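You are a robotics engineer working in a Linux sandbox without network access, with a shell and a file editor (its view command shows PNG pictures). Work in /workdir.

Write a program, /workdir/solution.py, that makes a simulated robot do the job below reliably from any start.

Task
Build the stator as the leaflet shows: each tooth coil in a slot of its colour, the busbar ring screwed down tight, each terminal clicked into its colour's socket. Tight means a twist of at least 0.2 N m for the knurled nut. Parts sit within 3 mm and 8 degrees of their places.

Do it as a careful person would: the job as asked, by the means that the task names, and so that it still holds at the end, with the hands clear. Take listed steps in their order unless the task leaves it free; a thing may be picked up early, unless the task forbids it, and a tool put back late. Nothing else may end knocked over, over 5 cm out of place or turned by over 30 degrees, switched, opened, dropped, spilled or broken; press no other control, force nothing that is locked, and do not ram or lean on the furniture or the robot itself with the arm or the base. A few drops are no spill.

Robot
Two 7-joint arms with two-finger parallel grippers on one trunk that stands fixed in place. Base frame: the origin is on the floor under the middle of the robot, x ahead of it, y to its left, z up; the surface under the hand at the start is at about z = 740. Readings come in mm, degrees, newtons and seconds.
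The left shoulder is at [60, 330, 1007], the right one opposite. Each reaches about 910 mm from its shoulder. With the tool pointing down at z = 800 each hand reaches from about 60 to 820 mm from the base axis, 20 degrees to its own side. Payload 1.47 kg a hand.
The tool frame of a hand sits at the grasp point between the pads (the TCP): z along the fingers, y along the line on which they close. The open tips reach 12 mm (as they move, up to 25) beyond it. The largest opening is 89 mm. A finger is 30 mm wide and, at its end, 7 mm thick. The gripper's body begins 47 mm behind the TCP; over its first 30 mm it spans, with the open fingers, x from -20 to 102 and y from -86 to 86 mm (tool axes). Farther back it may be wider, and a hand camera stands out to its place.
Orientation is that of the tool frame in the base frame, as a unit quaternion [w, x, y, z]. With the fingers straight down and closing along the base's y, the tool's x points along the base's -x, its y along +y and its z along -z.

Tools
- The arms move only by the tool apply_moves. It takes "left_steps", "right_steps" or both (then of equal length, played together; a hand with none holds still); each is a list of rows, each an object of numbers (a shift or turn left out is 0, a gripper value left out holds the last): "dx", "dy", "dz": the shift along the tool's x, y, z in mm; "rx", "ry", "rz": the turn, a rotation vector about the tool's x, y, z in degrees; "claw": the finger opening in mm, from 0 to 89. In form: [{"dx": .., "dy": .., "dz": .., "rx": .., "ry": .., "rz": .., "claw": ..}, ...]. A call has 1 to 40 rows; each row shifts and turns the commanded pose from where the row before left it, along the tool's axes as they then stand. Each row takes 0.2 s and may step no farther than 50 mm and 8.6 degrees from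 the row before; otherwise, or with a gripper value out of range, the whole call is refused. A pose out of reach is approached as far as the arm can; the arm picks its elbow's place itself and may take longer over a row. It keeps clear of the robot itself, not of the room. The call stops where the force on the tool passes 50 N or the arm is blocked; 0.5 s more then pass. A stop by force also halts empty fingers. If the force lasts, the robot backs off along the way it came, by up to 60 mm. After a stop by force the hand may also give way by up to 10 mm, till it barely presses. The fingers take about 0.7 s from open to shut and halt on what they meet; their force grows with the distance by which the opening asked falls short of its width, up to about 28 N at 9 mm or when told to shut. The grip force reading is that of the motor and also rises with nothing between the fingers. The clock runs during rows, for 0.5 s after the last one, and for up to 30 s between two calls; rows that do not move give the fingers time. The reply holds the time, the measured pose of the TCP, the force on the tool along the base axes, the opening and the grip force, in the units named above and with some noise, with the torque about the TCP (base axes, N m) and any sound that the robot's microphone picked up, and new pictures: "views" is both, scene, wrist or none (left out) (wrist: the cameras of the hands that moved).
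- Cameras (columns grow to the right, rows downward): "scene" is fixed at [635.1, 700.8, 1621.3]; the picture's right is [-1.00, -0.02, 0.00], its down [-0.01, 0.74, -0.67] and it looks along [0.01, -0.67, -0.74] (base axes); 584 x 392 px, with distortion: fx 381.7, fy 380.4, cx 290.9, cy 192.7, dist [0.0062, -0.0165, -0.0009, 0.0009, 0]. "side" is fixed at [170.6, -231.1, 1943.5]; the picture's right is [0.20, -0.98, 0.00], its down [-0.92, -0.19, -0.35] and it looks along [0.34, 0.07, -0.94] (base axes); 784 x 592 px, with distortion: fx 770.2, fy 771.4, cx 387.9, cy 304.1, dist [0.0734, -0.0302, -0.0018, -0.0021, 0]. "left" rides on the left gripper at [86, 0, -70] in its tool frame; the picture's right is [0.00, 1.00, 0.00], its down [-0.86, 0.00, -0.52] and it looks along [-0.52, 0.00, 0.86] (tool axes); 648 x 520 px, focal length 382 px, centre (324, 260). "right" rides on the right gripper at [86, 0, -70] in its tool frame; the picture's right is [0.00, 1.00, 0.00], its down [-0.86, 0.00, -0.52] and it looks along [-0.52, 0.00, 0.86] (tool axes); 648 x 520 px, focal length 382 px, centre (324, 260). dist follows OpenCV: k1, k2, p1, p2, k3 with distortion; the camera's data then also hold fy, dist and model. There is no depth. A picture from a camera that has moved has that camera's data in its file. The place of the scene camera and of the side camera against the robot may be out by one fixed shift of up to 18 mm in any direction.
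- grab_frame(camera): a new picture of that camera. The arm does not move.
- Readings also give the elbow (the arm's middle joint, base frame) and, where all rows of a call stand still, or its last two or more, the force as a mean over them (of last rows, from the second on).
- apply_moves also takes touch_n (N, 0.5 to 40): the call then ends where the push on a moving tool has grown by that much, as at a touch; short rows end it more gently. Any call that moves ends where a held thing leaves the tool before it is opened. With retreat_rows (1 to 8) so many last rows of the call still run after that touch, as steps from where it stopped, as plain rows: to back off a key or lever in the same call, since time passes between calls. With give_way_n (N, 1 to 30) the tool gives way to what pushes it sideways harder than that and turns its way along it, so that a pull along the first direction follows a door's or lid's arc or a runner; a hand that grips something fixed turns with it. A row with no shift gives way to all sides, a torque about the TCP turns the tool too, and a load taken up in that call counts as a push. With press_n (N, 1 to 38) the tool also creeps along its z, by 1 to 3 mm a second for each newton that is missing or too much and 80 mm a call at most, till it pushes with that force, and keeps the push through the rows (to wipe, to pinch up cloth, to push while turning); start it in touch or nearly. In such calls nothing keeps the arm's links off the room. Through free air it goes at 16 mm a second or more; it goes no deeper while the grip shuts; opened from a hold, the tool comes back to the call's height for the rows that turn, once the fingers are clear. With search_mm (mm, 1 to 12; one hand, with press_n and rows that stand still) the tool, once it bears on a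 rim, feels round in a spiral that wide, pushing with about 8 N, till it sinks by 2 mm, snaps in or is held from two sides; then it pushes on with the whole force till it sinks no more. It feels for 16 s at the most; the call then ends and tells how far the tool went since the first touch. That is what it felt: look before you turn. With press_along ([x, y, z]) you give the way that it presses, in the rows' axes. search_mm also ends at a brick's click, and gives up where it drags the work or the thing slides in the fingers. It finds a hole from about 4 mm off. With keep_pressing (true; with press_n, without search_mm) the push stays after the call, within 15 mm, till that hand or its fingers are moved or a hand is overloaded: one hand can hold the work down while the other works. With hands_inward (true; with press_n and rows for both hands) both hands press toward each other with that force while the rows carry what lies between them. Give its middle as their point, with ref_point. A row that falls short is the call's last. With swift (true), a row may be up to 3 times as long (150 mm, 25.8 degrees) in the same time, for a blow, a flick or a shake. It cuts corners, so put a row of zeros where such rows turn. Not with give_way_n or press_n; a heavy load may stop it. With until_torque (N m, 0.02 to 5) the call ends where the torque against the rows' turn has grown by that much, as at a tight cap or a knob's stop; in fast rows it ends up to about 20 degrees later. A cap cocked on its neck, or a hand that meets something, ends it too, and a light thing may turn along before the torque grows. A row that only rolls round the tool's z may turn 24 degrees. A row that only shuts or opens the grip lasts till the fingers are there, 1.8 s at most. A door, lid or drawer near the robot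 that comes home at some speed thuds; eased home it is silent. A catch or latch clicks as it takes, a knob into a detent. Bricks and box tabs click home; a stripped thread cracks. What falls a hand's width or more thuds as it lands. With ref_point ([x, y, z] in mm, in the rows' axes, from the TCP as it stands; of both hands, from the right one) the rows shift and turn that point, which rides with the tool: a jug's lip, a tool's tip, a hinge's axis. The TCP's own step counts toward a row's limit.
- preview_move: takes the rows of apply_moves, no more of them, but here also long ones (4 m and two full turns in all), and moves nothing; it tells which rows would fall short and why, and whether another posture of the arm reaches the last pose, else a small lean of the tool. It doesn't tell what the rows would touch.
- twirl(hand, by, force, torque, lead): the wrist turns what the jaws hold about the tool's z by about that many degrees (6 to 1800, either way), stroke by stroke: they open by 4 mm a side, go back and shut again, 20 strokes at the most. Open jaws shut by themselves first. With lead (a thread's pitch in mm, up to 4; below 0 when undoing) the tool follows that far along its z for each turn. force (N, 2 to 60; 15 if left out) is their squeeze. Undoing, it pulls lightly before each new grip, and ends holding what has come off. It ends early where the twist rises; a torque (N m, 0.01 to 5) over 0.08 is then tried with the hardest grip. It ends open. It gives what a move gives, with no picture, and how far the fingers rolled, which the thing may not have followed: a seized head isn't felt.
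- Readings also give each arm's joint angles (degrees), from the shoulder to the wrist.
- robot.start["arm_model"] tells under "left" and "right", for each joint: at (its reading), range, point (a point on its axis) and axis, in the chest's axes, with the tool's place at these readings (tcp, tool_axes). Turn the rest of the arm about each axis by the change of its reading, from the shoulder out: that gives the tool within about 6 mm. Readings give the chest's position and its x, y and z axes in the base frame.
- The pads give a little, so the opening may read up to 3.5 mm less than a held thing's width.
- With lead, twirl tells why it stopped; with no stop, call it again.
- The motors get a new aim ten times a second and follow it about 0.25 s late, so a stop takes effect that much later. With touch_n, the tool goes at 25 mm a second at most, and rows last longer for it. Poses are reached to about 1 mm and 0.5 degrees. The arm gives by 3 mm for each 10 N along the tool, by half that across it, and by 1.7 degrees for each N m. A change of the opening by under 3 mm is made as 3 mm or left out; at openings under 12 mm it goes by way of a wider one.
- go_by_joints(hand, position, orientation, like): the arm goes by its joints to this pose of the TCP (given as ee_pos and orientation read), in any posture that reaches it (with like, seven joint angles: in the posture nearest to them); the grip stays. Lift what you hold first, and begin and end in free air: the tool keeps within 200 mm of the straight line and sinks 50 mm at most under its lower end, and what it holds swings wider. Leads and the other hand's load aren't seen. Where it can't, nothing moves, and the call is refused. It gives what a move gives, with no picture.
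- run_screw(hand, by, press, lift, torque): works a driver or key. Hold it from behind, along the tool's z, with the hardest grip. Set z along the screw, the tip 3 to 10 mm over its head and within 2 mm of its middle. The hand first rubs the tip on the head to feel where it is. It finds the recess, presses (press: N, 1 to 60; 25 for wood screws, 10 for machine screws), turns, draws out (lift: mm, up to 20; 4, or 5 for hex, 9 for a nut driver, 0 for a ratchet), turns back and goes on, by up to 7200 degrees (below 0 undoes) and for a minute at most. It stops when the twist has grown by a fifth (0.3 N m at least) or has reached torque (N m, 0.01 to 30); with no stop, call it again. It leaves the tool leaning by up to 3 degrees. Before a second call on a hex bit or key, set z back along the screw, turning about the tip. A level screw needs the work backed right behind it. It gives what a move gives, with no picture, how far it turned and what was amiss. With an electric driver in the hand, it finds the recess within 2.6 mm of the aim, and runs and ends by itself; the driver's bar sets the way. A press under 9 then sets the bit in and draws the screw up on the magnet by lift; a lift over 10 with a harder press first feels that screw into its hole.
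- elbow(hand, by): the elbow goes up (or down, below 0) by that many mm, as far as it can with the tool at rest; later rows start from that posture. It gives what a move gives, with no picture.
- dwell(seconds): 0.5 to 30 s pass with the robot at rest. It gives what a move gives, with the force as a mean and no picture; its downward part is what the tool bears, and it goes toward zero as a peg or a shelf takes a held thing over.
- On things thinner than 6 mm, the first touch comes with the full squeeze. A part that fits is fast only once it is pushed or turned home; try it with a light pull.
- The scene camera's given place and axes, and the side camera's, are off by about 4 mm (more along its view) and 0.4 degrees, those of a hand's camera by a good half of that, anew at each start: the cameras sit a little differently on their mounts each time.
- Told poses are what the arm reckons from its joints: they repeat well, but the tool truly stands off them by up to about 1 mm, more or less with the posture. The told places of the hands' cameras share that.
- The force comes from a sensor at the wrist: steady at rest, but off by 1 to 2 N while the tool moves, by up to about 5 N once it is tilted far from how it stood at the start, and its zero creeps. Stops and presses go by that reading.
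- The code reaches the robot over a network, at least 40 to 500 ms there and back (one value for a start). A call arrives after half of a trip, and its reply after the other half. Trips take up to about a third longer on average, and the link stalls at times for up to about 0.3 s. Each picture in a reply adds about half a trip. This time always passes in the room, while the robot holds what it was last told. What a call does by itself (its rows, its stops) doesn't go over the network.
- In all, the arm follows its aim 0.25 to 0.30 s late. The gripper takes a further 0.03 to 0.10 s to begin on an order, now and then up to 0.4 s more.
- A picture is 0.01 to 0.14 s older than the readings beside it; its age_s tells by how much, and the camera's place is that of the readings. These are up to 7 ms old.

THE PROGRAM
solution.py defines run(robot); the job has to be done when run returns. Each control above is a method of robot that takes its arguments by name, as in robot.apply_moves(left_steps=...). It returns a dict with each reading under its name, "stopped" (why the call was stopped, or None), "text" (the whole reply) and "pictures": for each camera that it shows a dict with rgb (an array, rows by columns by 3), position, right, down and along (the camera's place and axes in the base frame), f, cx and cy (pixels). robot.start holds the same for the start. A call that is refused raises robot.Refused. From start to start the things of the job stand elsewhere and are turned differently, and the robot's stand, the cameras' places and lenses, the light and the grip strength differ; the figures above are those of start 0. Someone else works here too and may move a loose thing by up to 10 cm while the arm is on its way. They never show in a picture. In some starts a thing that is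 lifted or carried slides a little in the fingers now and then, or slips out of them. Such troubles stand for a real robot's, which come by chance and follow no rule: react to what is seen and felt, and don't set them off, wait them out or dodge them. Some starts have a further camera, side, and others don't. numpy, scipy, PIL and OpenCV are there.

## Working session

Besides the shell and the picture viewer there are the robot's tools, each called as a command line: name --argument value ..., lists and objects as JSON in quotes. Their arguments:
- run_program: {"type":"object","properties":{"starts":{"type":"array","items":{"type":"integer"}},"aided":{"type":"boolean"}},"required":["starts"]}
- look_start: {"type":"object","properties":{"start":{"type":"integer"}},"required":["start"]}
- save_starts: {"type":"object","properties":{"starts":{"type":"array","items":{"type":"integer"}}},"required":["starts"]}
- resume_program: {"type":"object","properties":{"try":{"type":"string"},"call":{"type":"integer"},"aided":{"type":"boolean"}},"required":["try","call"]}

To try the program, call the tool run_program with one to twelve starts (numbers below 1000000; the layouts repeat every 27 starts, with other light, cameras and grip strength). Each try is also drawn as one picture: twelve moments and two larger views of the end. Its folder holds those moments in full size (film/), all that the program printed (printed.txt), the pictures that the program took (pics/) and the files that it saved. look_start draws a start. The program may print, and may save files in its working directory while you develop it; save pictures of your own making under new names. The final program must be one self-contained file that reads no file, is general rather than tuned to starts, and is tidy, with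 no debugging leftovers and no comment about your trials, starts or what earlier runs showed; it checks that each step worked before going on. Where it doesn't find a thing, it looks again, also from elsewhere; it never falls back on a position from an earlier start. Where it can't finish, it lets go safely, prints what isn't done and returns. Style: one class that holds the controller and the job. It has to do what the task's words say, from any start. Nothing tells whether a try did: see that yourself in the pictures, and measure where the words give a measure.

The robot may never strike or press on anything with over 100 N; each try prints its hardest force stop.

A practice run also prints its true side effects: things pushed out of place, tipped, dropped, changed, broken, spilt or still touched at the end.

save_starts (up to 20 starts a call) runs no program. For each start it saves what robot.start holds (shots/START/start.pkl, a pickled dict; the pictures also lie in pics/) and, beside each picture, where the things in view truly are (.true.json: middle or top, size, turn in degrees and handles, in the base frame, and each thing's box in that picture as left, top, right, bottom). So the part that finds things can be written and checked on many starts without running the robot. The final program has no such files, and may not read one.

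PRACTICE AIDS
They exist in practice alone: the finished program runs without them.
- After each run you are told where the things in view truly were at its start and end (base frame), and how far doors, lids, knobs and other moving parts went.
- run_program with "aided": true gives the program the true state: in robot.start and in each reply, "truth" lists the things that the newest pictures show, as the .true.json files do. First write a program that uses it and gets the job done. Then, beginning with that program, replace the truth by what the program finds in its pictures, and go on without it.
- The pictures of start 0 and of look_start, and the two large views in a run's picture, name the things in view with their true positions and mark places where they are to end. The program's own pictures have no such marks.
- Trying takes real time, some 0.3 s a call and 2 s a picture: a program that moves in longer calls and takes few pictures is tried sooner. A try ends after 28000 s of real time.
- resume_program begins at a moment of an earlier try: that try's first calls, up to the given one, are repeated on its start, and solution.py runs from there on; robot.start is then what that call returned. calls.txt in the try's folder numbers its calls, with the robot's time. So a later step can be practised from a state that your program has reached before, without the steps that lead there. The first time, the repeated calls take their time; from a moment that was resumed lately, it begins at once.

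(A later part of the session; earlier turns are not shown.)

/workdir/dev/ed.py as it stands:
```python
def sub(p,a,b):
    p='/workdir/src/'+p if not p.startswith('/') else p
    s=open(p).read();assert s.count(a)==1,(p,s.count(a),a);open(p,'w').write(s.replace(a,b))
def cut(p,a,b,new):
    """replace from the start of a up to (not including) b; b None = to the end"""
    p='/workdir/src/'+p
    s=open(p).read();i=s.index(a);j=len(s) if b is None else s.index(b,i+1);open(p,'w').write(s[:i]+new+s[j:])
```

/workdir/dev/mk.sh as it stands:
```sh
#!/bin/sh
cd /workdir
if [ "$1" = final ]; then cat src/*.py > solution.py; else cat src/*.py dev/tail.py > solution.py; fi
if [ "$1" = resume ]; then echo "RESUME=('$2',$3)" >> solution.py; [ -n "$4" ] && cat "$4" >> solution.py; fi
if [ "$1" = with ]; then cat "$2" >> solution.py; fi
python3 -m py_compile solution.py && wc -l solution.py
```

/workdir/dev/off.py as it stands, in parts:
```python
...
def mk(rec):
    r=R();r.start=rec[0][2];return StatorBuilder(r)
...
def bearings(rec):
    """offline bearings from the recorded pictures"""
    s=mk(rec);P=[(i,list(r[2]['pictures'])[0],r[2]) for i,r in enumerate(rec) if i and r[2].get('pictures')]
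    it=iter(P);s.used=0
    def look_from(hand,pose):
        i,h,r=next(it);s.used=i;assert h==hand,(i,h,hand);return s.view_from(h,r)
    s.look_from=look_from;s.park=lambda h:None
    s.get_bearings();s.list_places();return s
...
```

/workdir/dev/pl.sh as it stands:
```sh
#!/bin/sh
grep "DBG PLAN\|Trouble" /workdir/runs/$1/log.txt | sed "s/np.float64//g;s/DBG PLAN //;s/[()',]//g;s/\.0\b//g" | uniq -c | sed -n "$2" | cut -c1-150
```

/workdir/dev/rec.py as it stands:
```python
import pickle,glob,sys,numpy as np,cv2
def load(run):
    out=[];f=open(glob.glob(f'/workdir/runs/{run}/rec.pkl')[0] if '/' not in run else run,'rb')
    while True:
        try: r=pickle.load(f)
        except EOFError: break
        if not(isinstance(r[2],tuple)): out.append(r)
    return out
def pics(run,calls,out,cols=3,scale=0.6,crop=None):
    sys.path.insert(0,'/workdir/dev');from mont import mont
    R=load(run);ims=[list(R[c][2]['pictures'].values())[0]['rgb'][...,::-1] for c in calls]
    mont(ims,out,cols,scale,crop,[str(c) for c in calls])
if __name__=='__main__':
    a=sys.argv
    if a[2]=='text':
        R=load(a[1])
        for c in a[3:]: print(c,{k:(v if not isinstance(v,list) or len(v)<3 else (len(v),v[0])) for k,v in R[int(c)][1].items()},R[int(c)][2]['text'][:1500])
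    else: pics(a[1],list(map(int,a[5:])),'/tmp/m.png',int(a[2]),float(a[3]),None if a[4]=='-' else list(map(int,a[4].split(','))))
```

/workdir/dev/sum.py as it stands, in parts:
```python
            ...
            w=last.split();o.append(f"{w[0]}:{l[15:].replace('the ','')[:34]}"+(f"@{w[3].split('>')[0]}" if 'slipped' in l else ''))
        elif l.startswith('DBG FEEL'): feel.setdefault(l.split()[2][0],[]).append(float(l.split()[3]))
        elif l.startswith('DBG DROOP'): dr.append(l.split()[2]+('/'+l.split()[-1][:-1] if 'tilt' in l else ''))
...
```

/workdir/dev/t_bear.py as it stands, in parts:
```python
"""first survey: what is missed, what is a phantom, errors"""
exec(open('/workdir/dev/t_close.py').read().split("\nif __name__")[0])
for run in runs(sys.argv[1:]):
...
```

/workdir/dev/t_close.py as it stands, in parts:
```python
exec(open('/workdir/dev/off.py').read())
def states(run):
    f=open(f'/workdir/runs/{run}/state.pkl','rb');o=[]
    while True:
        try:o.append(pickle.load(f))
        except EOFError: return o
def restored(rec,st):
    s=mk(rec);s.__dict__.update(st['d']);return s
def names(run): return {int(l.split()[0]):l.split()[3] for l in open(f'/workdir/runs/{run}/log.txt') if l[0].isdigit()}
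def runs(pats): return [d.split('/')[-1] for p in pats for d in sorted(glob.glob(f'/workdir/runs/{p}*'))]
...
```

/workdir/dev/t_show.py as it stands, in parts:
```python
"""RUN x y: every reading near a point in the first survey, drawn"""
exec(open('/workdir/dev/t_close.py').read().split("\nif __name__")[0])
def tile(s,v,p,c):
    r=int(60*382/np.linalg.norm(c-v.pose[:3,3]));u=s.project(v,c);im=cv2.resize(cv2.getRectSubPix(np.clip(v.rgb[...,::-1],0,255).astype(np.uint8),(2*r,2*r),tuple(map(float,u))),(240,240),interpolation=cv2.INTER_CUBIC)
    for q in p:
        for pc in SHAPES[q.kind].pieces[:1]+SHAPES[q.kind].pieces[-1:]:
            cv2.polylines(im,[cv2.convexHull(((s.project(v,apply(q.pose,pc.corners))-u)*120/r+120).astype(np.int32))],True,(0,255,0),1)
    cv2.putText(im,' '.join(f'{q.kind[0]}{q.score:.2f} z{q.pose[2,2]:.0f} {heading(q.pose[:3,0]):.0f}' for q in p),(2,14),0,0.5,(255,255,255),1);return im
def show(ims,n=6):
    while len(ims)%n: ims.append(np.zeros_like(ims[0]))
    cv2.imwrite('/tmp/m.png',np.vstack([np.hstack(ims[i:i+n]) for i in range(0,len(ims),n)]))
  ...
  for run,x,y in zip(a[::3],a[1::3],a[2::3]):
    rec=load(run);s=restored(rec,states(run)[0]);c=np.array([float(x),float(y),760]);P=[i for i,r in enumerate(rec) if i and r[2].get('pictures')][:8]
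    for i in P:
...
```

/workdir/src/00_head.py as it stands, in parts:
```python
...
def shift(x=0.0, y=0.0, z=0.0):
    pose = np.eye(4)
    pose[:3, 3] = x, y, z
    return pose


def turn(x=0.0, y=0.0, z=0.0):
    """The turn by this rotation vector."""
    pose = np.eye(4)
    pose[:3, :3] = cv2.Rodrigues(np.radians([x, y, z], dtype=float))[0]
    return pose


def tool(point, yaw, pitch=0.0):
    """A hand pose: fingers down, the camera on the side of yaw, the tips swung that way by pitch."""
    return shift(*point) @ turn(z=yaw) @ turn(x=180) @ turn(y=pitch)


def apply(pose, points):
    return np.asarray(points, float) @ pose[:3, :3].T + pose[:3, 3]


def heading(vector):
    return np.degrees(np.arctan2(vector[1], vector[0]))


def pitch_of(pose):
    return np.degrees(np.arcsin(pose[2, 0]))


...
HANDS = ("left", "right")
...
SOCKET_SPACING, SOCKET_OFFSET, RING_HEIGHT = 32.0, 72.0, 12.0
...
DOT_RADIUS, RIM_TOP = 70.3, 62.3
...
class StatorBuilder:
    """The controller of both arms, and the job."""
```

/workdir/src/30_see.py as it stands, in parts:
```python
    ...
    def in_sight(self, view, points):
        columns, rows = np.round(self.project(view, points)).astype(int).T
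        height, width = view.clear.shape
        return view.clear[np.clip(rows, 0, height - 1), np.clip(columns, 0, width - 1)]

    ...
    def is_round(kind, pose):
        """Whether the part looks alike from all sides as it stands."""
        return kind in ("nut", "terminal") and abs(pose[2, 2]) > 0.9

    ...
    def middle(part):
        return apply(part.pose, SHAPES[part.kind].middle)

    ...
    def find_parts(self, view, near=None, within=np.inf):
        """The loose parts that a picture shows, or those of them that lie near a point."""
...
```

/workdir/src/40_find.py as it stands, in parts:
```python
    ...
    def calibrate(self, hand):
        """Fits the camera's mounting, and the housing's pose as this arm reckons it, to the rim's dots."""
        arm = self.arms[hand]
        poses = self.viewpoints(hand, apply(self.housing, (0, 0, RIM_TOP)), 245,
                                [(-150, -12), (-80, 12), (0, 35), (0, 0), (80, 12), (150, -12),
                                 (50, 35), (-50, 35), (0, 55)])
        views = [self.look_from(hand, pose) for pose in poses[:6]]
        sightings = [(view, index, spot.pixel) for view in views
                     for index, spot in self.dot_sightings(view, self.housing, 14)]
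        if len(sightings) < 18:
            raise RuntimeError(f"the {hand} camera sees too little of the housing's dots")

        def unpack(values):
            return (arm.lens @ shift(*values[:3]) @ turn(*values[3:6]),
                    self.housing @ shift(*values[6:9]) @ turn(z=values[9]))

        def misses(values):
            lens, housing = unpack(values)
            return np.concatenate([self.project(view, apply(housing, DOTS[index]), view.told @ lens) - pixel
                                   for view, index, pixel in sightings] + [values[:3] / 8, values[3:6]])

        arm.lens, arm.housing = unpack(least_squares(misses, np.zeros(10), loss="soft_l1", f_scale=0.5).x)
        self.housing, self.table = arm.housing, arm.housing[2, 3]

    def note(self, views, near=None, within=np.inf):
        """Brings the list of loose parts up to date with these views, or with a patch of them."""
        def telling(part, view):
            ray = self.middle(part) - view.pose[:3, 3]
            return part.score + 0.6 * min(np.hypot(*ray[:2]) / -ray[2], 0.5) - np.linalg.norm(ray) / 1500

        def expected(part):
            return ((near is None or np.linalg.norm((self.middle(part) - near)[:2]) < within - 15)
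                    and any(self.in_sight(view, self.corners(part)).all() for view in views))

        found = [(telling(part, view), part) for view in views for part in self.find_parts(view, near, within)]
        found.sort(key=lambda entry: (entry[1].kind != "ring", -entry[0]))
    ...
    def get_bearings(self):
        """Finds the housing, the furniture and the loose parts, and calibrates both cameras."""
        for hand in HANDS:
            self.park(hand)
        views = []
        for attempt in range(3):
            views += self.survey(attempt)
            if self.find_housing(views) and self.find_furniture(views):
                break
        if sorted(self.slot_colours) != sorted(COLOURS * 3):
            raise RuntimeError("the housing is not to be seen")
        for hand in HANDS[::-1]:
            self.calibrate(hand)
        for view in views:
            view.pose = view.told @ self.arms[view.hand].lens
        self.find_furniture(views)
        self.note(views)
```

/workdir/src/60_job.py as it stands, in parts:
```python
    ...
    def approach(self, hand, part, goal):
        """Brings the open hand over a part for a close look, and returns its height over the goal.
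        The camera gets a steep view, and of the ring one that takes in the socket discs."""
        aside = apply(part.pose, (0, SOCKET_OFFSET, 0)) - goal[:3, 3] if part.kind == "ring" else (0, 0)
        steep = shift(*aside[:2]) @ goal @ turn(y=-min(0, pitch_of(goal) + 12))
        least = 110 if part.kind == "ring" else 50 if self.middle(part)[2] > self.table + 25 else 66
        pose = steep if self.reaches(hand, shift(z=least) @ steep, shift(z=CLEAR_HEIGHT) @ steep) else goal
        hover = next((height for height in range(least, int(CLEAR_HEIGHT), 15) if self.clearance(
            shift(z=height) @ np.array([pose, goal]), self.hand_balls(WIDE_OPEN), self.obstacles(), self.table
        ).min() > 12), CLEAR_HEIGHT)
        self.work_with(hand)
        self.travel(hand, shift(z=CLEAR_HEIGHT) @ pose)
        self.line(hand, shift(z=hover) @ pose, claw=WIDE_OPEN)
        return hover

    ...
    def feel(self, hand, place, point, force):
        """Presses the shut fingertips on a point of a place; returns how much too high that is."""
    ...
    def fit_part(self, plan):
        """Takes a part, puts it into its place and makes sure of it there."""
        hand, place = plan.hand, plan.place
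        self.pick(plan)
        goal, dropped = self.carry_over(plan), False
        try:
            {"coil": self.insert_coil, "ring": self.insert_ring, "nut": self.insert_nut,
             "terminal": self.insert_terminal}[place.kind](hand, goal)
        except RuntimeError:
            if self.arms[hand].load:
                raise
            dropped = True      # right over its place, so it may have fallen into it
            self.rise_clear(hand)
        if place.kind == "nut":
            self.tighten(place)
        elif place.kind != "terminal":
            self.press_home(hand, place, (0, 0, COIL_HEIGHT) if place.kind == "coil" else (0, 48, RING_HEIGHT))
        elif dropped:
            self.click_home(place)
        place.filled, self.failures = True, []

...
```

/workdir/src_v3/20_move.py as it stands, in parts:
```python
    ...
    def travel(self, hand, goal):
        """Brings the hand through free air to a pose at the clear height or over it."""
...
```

```bash
cd /workdir; dev/pl.sh 022_start14 '1,50p'; cat > dev/track.py <<'E'
"""RUN name: true places of the things of that name, whenever they change"""
import sys;sys.path.insert(0,'/workdir/dev')
from rec import load
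R=load(sys.argv[1]);N={int(l.split()[0]):l.split()[3] for l in open(f'/workdir/runs/{sys.argv[1]}/log.txt') if l[0].isdigit()};last=None
lo,hi=(int(sys.argv[3]),int(sys.argv[4])) if len(sys.argv)>3 else (0,99999)
for i,r in enumerate(R):
    T={(tuple(int(x) for x in t['centre']),t['tilt'],int(t['yaw'])) for t in r[2].get('truth',[]) if sys.argv[2] in t['name']}
    new=T-(last or set())
    if new and lo<=i<=hi and 'carry' not in N.get(i,'') and 'twirl' not in N.get(i,''): print(i,N.get(i,'')[-32:],*new)
    last=T|(last or set())
E
python3 dev/track.py 022_start14 nut | head -50 | cut -c1-130
```

```text
      1 nut None nut None [780 192 747] left 12 1.3 s 0.9 fit missing {} n 4 cpu 0.1
      1 PRINT Trouble: the nut does not lie as it was last seen
      1 nut None nut None [780 193 747] left 10 4.6 s 0.94 to [615 150] missing {} n 4 cpu 1.2
      1 nut None nut None [615 150 747] right 64 1 s 1 to [474 154] missing {} n 4 cpu 0.2
      1 nut None nut None [480 150 752] right -26 1.3 s 1 to [525 150] missing {} n 4 cpu 1
      1 PRINT Trouble: the nut does not lie as it was last seen
      1 nut None nut None [472 135 747] right 64 1 s 0.93 to [394 106] missing {} n 4 cpu 0.2
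      1 PRINT Trouble: the nut does not lie as it was last seen
      1 nut None nut None [473 136 752] left -26 1.1 s 0.92 to [525 150] missing {} n 4 cpu 0.8
      1 PRINT Trouble: the nut does not lie as it was last seen
      1 nut None nut None [473 135 747] left 64 1.2 s 0.95 to [386 94] missing {} n 4 cpu 0.2
      1 PRINT Trouble: the nut does not lie as it was last seen
      1 nut None nut None [472 136 752] left -26 2.1 s 0.92 to [525 150] missing {} n 4 cpu 0.9
      1 PRINT Trouble: the nut does not lie as it was last seen
      1 nut None nut None [473 135 747] left 64 2.1 s 0.94 to [386 94] missing {} n 4 cpu 0.2
      1 PRINT Trouble: the nut does not lie as it was last seen
      1 nut None nut None [472 136 752] right 0 2.2 s 0.92 to [429 153] missing {} n 4 cpu 2.9
      1 PRINT Trouble: the nut slipped out of the fingers
      1 nut None nut None [422 169 747] right 0 0.3 s 0.96 fit missing {} n 4 cpu 0.1
      1 terminal blue terminal blue [421 300 747] left 55 3.1 s 0.87 fit missing {} n 3 cpu 0.1
      1 terminal yellow terminal yellow [547 79 747] right 0 2.7 s 0.93 to [480 134] missing {} n 2 cpu 1
      1 PRINT Trouble: the fingers did not get a proper hold of the terminal
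      1 terminal yellow terminal yellow [649 63 747] right 55 1.8 s 0.92 fit missing {} n 2 cpu 0
      1 terminal red terminal red [656 235 747] left 55 1.8 s 0.87 fit missing {} n 1 cpu 0
0  ((780, 193, 747), 180, 26) ((580, -10, 835), 0, 154)
14 move_part>pick>rise>line ((780, 193, 759), 180, 26)
16 move_part>set_down>lower>line ((615, 151, 762), 180, 26)
17 move_part>set_down>lower>line ((615, 151, 747), 180, 26)
18 ve_part>set_down>let_go>set_claw ((615, 151, 747), 180, 27)
28 move_part>pick>set_claw ((615, 150, 747), 180, 27)
29 move_part>pick>rise>line ((615, 150, 759), 180, 27)
31 move_part>set_down>lower>line ((480, 150, 767), 90, -119)
32 move_part>set_down>lower>line ((480, 150, 753), 90, -119)
33 ve_part>set_down>let_go>set_claw ((477, 144, 753), 90, 60)
34 rt>set_down>rise_clear>rise>line ((472, 136, 753), 90, 60)
82 move_part>pick>set_claw ((472, 136, 752), 90, 59)
83 move_part>pick>rise>line ((472, 136, 765), 90, 59)
85 move_part>set_down>lower>line ((438, 156, 753), 64, 21)
86 put_back>rise_clear>rise>line ((422, 170, 747), 0, 5)
97 pick>set_claw ((423, 170, 747), 1, 5)
98 pick>rise>line ((423, 170, 758), 1, 5)
100 insert_nut>sink>line ((580, -200, 857), 0, -37)
101 insert_nut>sink>lower>line ((580, -200, 841), 0, -37)
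```

```bash
cd /workdir; cat > dev/t_tiles.py <<'E'
"""RUN name lo hi [radius]: readings of every picture that shows a thing of that name on the bench"""
exec(open('/workdir/dev/t_show.py').read().split("\nif __name__")[0])
run=sys.argv[1];rec=load(run);S=states(run);ims=[]
for i in range(int(sys.argv[3]),min(len(rec),int(sys.argv[4]))):
    if not i or not rec[i][2].get('pictures'): continue
    s=restored(rec,max([x for x in S if x['n']<=i] or S[:1],key=lambda x:x['n']));v=vw(s,rec,i)
    for t in rec[i][2]['truth']:
        c=np.array(t['centre'])
        if sys.argv[2] in t['name'] and c[2]<780 and s.in_sight(v,c[None]).all() and len(ims)<18:
            P=[p for p in s.find_parts(v,c,50) if np.linalg.norm(s.middle(p)-c)<40];im=tile(s,v,P,c,float(sys.argv[5]) if len(sys.argv)>5 else 60);cv2.putText(im,f"{i} tilt {t['tilt']}",(2,234),0,0.5,(255,255,255),1);ims.append(im)
show(ims)
E
sed -i 's/def tile(s,v,p,c):/def tile(s,v,p,c,rad=60):/; s/r=int(60\*382/r=int(rad*382/' dev/t_show.py; python3 dev/t_tiles.py 022_start14 nut 1 100 28; sed -n '/^7[6-9] \|^8[0-6] /p' runs/022_start14/log.txt | cut -c1-170
```

```text
76 t=883 R move_part>pick>approach>travel>swing n=0 p=[473.1, 135.5, 897.3] F=[0.0, 0.0, 0.0] w=88.6  
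77 t=884 R move_part>pick>approach>line n=2 p=[472.1, 134.5, 837.6] F=[0.0, 0.1, 0.0] w=88.6  
78 t=886 R move_part>pick>look_again>look_again>snap n=1 p=[471.8, 135.9, 837.4] F=[0.0, -0.1, 0.1] w=88.6  
79 t=889 R move_part>pick>line n=1 p=[471.8, 135.9, 837.4] F=[0.0, -0.3, -0.1] w=21.2  
80 t=890 R move_part>pick>line n=2 p=[472.3, 136.2, 802.3] F=[0.1, -0.1, 0.2] w=21.2  
81 t=892 R move_part>pick>lower>line n=8 p=[472.2, 136.5, 770.6] F=[-0.1, -0.3, -0.1] w=21.2  
82 t=894 R move_part>pick>set_claw n=1 p=[472.1, 136.5, 770.7] F=[-0.1, -0.3, -0.1] w=14.0  
83 t=895 R move_part>pick>rise>line n=1 p=[471.9, 136.3, 783.3] F=[0.1, -0.3, -0.8] w=14.0  
84 t=897 R move_part>set_down>carry n=3 p=[435.4, 149.9, 791.2] F=[0.1, -0.1, -0.1] w=14.4  
85 t=897 R move_part>set_down>lower>line n=2 p=[435.1, 150.2, 791.4] F=[0.0, -0.2, 1.5] w=0.0 STOP  the held thing left the tool; the 
86 t=899 R put_back>rise_clear>rise>line n=4 p=[434.5, 149.1, 889.2] F=[0.1, -0.4, -0.5] w=0.0  Traceback (most recent call last):
  File "/workdir/dev/t_tiles.py", line 6, in <module>
    s=restored(rec,max([x for x in S if x['n']<=i] or S[:1],key=lambda x:x['n']));v=vw(s,rec,i)
  File "<string>", line 8, in restored
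  File "<string>", line 7, in mk
  File "<string>", line 160, in __init__
  File "<string>", line 174, in read_arm
KeyError: 'left'
```

View /tmp/m.png

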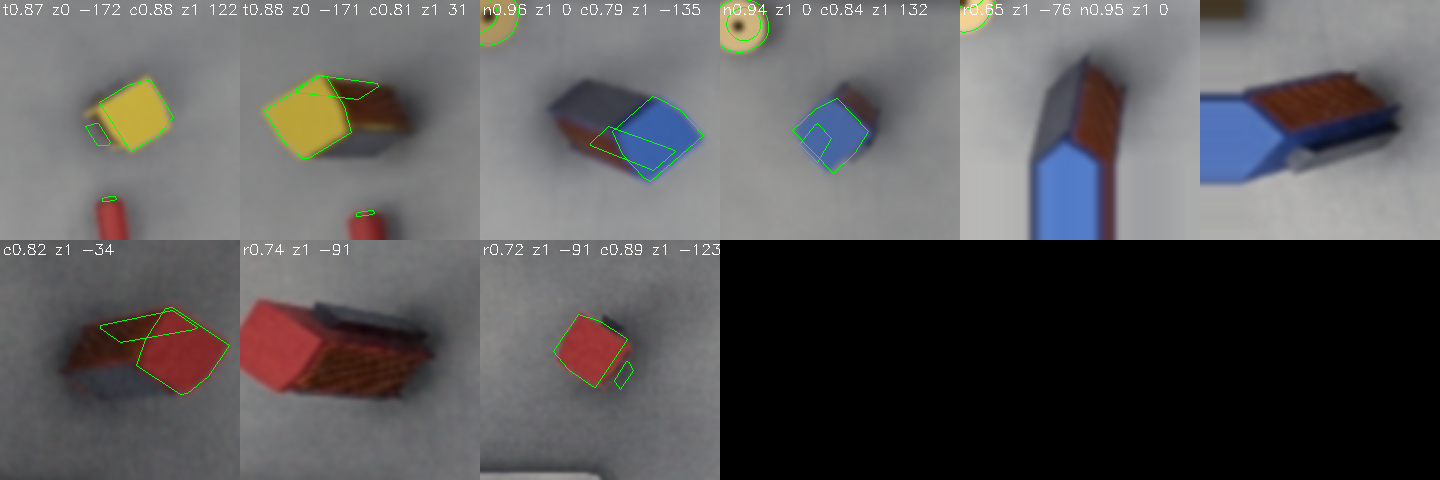

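```bash
cd /workdir; python3 - <<'E'
import sys;sys.path.insert(0,'/workdir/dev')
from ed import *
sub('/workdir/dev/t_close.py',"s=mk(rec);s.__dict__.update(st['d']);return s","s=StatorBuilder.__new__(StatorBuilder);s.robot=R();s.reply=rec[0][2];s.__dict__.update(pickle.loads(pickle.dumps(st['d'])));return s")
E
python3 dev/t_tiles.py 022_start14 nut 1 100 28
```

```text
(no output)
```

View /tmp/m.png

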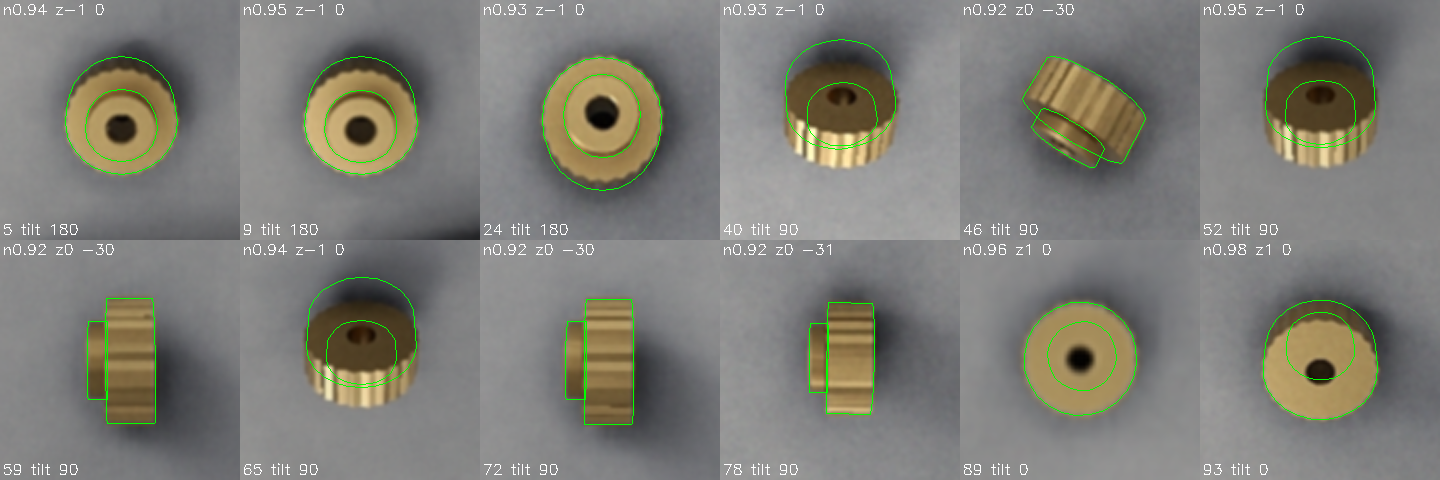

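```bash
cd /workdir; python3 - <<'E'
import sys;sys.path.insert(0,'/workdir/dev')
from ed import *
sub('60_job.py','''        The camera gets a steep view, and of the ring one that takes in the socket discs."""''','''        The camera gets a steep view: of the ring one that takes in the socket discs, and of a nut
        on its rim one from right above, as it looks like a level one at a slant."""''')
sub('60_job.py','''        steep = shift(*aside[:2]) @ goal @ turn(y=-min(0, pitch_of(goal) + 12))
''','''        pitch = 22 if part.kind == "nut" and not self.is_round(part.kind, part.pose) else -12
        steep = shift(*aside[:2]) @ goal @ turn(y=max(0, pitch - pitch_of(goal)))
''')
E
dev/mk.sh resume 021_start14 279
```

```text
1627 solution.py
```

resume_program --try "021_start14" --call 279 --aided true

```text
start 14: the program ran to its end; ended at 1222 s after 172 calls; force stops 0; side effects: none; picture: runs/023_start14/film.png
truly, at the start (base frame, mm): red tooth coil middle [706.0, -36.0, 771.0], turned 155.0 degrees; yellow tooth coil middle [715.0, -184.0, 771.0], turned -87.0 degrees; blue tooth coil middle [584.0, 388.0, 771.0], turned -60.0 degrees; red tooth coil middle [407.0, -351.0, 771.0], turned -69.0 degrees; yellow tooth coil middle [491.0, 180.0, 771.0], turned 53.0 degrees; blue tooth coil middle [549.0, 212.0, 771.0], turned 176.0 degrees; red tooth coil middle [771.0, 41.0, 771.0], turned -133.0 degrees; yellow tooth coil middle [719.0, 296.0, 771.0], turned 144.0 degrees; blue tooth coil middle [545.0, -435.0, 771.0], turned 13.0 degrees; busbar ring middle [709.0, -361.0, 746.0], turned -79.0 degrees; knurled nut middle [850.0, 163.0, 747.0], turned 66.0 degrees; knurled nut middle [622.0, 164.0, 747.0], turned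 -165.0 degrees; red terminal middle [656.0, 236.0, 747.0], turned -107.0 degrees; yellow terminal middle [546.0, 80.0, 747.0], turned 105.0 degrees; blue terminal middle [420.0, 301.0, 747.0], turned -142.0 degrees
truly, at the end (base frame, mm): red tooth coil middle [556.0, -60.0, 785.0], turned 118.0 degrees; yellow tooth coil middle [588.0, -146.0, 785.0], turned -78.0 degrees; blue tooth coil middle [537.0, -116.0, 785.0], turned -160.0 degrees; red tooth coil middle [557.0, -140.0, 785.0], turned -120.0 degrees; yellow tooth coil middle [537.0, -84.0, 785.0], turned 159.0 degrees; blue tooth coil middle [616.0, -130.0, 785.0], turned -40.0 degrees; red tooth coil middle [627.0, -100.0, 785.0], turned 0.0 degrees; yellow tooth coil middle [616.0, -70.0, 785.0], turned 40.0 degrees; blue tooth coil middle [588.0, -54.0, 785.0], turned 81.0 degrees; busbar ring middle [594.0, -105.0, 822.0], turned -90.0 degrees; knurled nut middle [580.0, -200.0, 835.0], turned 26.0 degrees; knurled nut middle [580.0, -10.0, 835.0], turned 154.0 degrees; red terminal middle [653.0, -68.0, 835.0], turned 88.0 degrees; yellow terminal middle [653.0, -100.0, 835.0], turned 85.0 degrees; blue terminal middle [653.0, -132.0, 835.0], turned -166.0 degrees
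open 0
calls 172 t 1222 cpu 10 troubles 3
```

```bash
cd /workdir; dev/pl.sh 023_start14 '1,30p'; python3 dev/track.py 023_start14 nut | head -40 | cut -c1-130
```

```text
      1 nut None nut None [780 192 747] left 12 1.3 s 0.9 fit missing {} n 4 cpu 0.1
      1 PRINT Trouble: the nut does not lie as it was last seen
      1 nut None nut None [780 193 747] left 10 4.6 s 0.95 to [615 150] missing {} n 4 cpu 1.1
      1 nut None nut None [615 150 747] right 64 1 s 1 to [474 154] missing {} n 4 cpu 0.2
      1 nut None nut None [480 150 752] right -26 1.3 s 1 to [525 150] missing {} n 4 cpu 0.8
      1 PRINT Trouble: the nut does not lie as it was last seen
      1 nut None nut None [467 129 752] right -26 1.3 s 0.93 to [525 150] missing {} n 4 cpu 0.8
      1 nut None nut None [525 150 747] right 0 0.3 s 1 fit missing {} n 4 cpu 0.1
      1 PRINT Trouble: the fingers did not get a proper hold of the nut
      1 nut None nut None [593 75 747] right 0 0.4 s 0.98 fit missing {} n 4 cpu 0.1
      1 terminal blue terminal blue [420 300 747] left 55 3.1 s 0.87 fit missing {} n 3 cpu 0
      1 terminal yellow terminal yellow [547 79 747] right 0 2.7 s 0.96 to [480 134] missing {} n 2 cpu 1
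      1 terminal yellow terminal yellow [480 150 747] right 55 1.9 s 1 fit missing {} n 2 cpu 0.1
      1 terminal red terminal red [656 236 747] left 55 1.8 s 0.84 fit missing {} n 1 cpu 0
0  ((780, 193, 747), 180, 26) ((580, -10, 835), 0, 154)
14 move_part>pick>rise>line ((780, 193, 760), 180, 26)
16 move_part>set_down>lower>line ((614, 150, 762), 180, 26)
17 move_part>set_down>lower>line ((615, 150, 747), 180, 26)
29 move_part>pick>rise>line ((615, 150, 759), 179, 26)
31 move_part>set_down>lower>line ((480, 150, 767), 90, -120)
32 move_part>set_down>lower>line ((480, 150, 753), 90, -120)
33 ve_part>set_down>let_go>set_claw ((477, 145, 753), 90, 60)
34 rt>set_down>rise_clear>rise>line ((467, 129, 753), 90, 60)
48 move_part>pick>set_claw ((467, 129, 753), 90, 59)
49 move_part>pick>rise>line ((467, 129, 764), 90, 59)
51 move_part>set_down>lower>line ((525, 150, 761), 0, 51)
52 move_part>set_down>lower>line ((525, 149, 747), 0, 51)
62 pick>line ((567, 104, 747), 0, 51)
63 pick>lower>line ((592, 76, 747), 0, 52)
80 pick>set_claw ((592, 75, 747), 0, 52)
81 pick>rise>line ((593, 75, 759), 0, 52)
83 insert_nut>sink>line ((580, -201, 861), 0, 52)
84 insert_nut>sink>lower>line ((580, -200, 842), 0, 52)
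85 insert_nut>let_go>set_claw ((580, -200, 841), 0, 52)
```

```bash
cd /workdir; python3 - <<'E'
exec(open('/workdir/dev/t_close.py').read().split("\nif __name__")[0])
for run in runs(['017','020','021']):
    F={};h=None
    for l in open(f'/workdir/runs/{run}/log.txt'):
        if l[0].isdigit(): h=l.split()[2]
        elif l.startswith('DBG FEEL'): F.setdefault((h,l.split()[2][0]),[]).append(float(l.split()[3]))
    S=states(run)
    if not S: continue
    A=S[0]['d']['arms']
    print(run[4:],*[f"| {h} z{A[n].housing[2,3]-740:+.1f} "+' '.join(f"{k}{min(F[h,k]):+.1f}..{max(F[h,k]):+.1f}" if k=='c' else f"{k}{np.mean(F[h,k]):+.1f}" for k in 'crn' if (h,k) in F) for h,n in zip('LR',HANDS)])
E
```

```text
start28 | L z-0.2 c+0.7..+1.1 | R z-0.5 c+0.3..+0.6 r+1.1 n+0.6
start36 | L z-0.1 c+0.0..+0.2 | R z-0.7 c+1.1..+1.1
start37 | L z-0.8 c+0.1..+0.4 n+0.3 | R z-0.9 c+0.6..+0.8 r+1.3 n+0.7
start38 | L z-0.4 c+0.1..+0.5 n+0.3 | R z-1.2 c+1.1..+1.2 r+1.6
start41 | L z+1.0 c-0.9..-0.7 n-0.9 | R z+0.0 c-1.5..-1.0 r-0.9 n-1.1
start42 | L z+0.2 c-0.4..+0.0 n+0.1 | R z-0.1 c+0.1..+0.3 r+0.7 n+0.3
start43 | L z+0.5 c+0.1..+0.3 n+0.3 | R z+0.1 c-0.1..+0.1 r+0.7
start44 | L z+1.1 c-0.8..-0.5 | R z-0.5 c+0.3..+0.4 r+0.9 n+0.4
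start58 | L z-0.4 c-0.2..+0.2 n+0.1 | R z+1.0 c-0.6..-0.3 r-0.4
start61 | L z+0.2 c+0.7..+0.7 n+0.5 | R z-0.4 c+0.3..+0.6 r+1.2 n+0.3
start62 | L z+0.2 c-0.6..-0.3 | R z-0.5 
start71 | L z+0.8 c-0.2..-0.0 | R z-0.5 c-0.0..+0.3 r+0.7 n+0.3
start72 | L z-0.1 c+0.1..+0.4 | R z+0.4 c+0.2..+0.4
start73 | L z-0.4 c+0.2..+0.3 | R z-0.7 c+0.6..+0.7 r+0.8 n+0.8
start74 | L z-0.4 c+0.2..+0.5 n+0.3 | R z-0.1 c+0.7..+0.9 r+1.4
start75 | L z-0.5 c+0.5..+0.8 n+0.7 | R z-0.1 c+0.1..+0.2 r+0.6
start77 | L z-0.8 c+0.5..+0.7 n+0.8 | R z-0.8 c+0.7..+0.7 r+1.2
start78 | L z+0.4 c+0.3..+0.4 n+0.3 | R z-0.0 c-0.2..+0.2 r+0.7 n+0.2
start79 | L z+0.0 c-0.1..+0.0 n+0.0 | R z-1.2 c+0.7..+1.0 r+1.3 n+0.8
start80 | L z-0.3 c+0.1..+0.5 r+0.9 n+0.4 | R z-0.5 
start10 | L z-0.1 c+0.6..+0.9 n+0.7 | R z-1.3 c+1.1..+1.4 r+1.9 n+1.2
start11 | L z-0.7 c+0.5..+0.9 n+0.9 | R z-1.8 c+1.0..+1.4 r+1.8
start14 | L z-0.4 c+0.2..+0.3 n+0.4 | R z-0.5 c+0.4..+0.6 r+0.9 n-3.6
start9 | L z-0.0 c+0.1..+0.3 n+0.1 | R z+0.4 c-0.3..-0.1 r-0.2
```

```bash
cd /workdir; python3 - <<'E'
import sys;sys.path.insert(0,'/workdir/dev')
from ed import *
sub('40_find.py','''        self.housing, self.table = arm.housing, arm.housing[2, 3]
''','''        self.housing, self.table = arm.housing, arm.housing[2, 3]

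    def feel_rim(self, hand):
        """Sets the housing's height, as this arm reckons it, by a touch on the near side of the rim."""
        arm, rim = self.arms[hand], Record(kind="rim", pose=shift(z=RIM_TOP))
        outward = heading(arm.housing[:3, 3] - arm.shoulder)
        point = apply(turn(z=outward), (-DOT_RADIUS, 0, 0))
        self.travel(hand, tool(apply(arm.housing @ rim.pose, point) + (0, 0, 100), outward, 20))
        height = self.feel(hand, rim, point, 6)
        if abs(height) > 4:
            raise RuntimeError("the housing's rim is not felt where it was seen")
        arm.housing = shift(z=height) @ arm.housing
''')
sub('40_find.py','''            self.calibrate(hand)
''','''            self.calibrate(hand)
            self.feel_rim(hand)
''')
sub('60_job.py',"(0, 48, RING_HEIGHT))","(0, 48, RING_HEIGHT + 0.5))")
sub('/workdir/dev/sum.py',"feel.setdefault(l.split()[2][0],[])","feel.setdefault(l.split()[2][:3].replace('coi','c').replace('rin','r').replace('nut','n'),[])")
sub('/workdir/dev/off.py',"s.park=lambda h:None","s.park=lambda h:None;s.feel_rim=lambda h:None")
E
dev/mk.sh
```

```text
1638 solution.py
```

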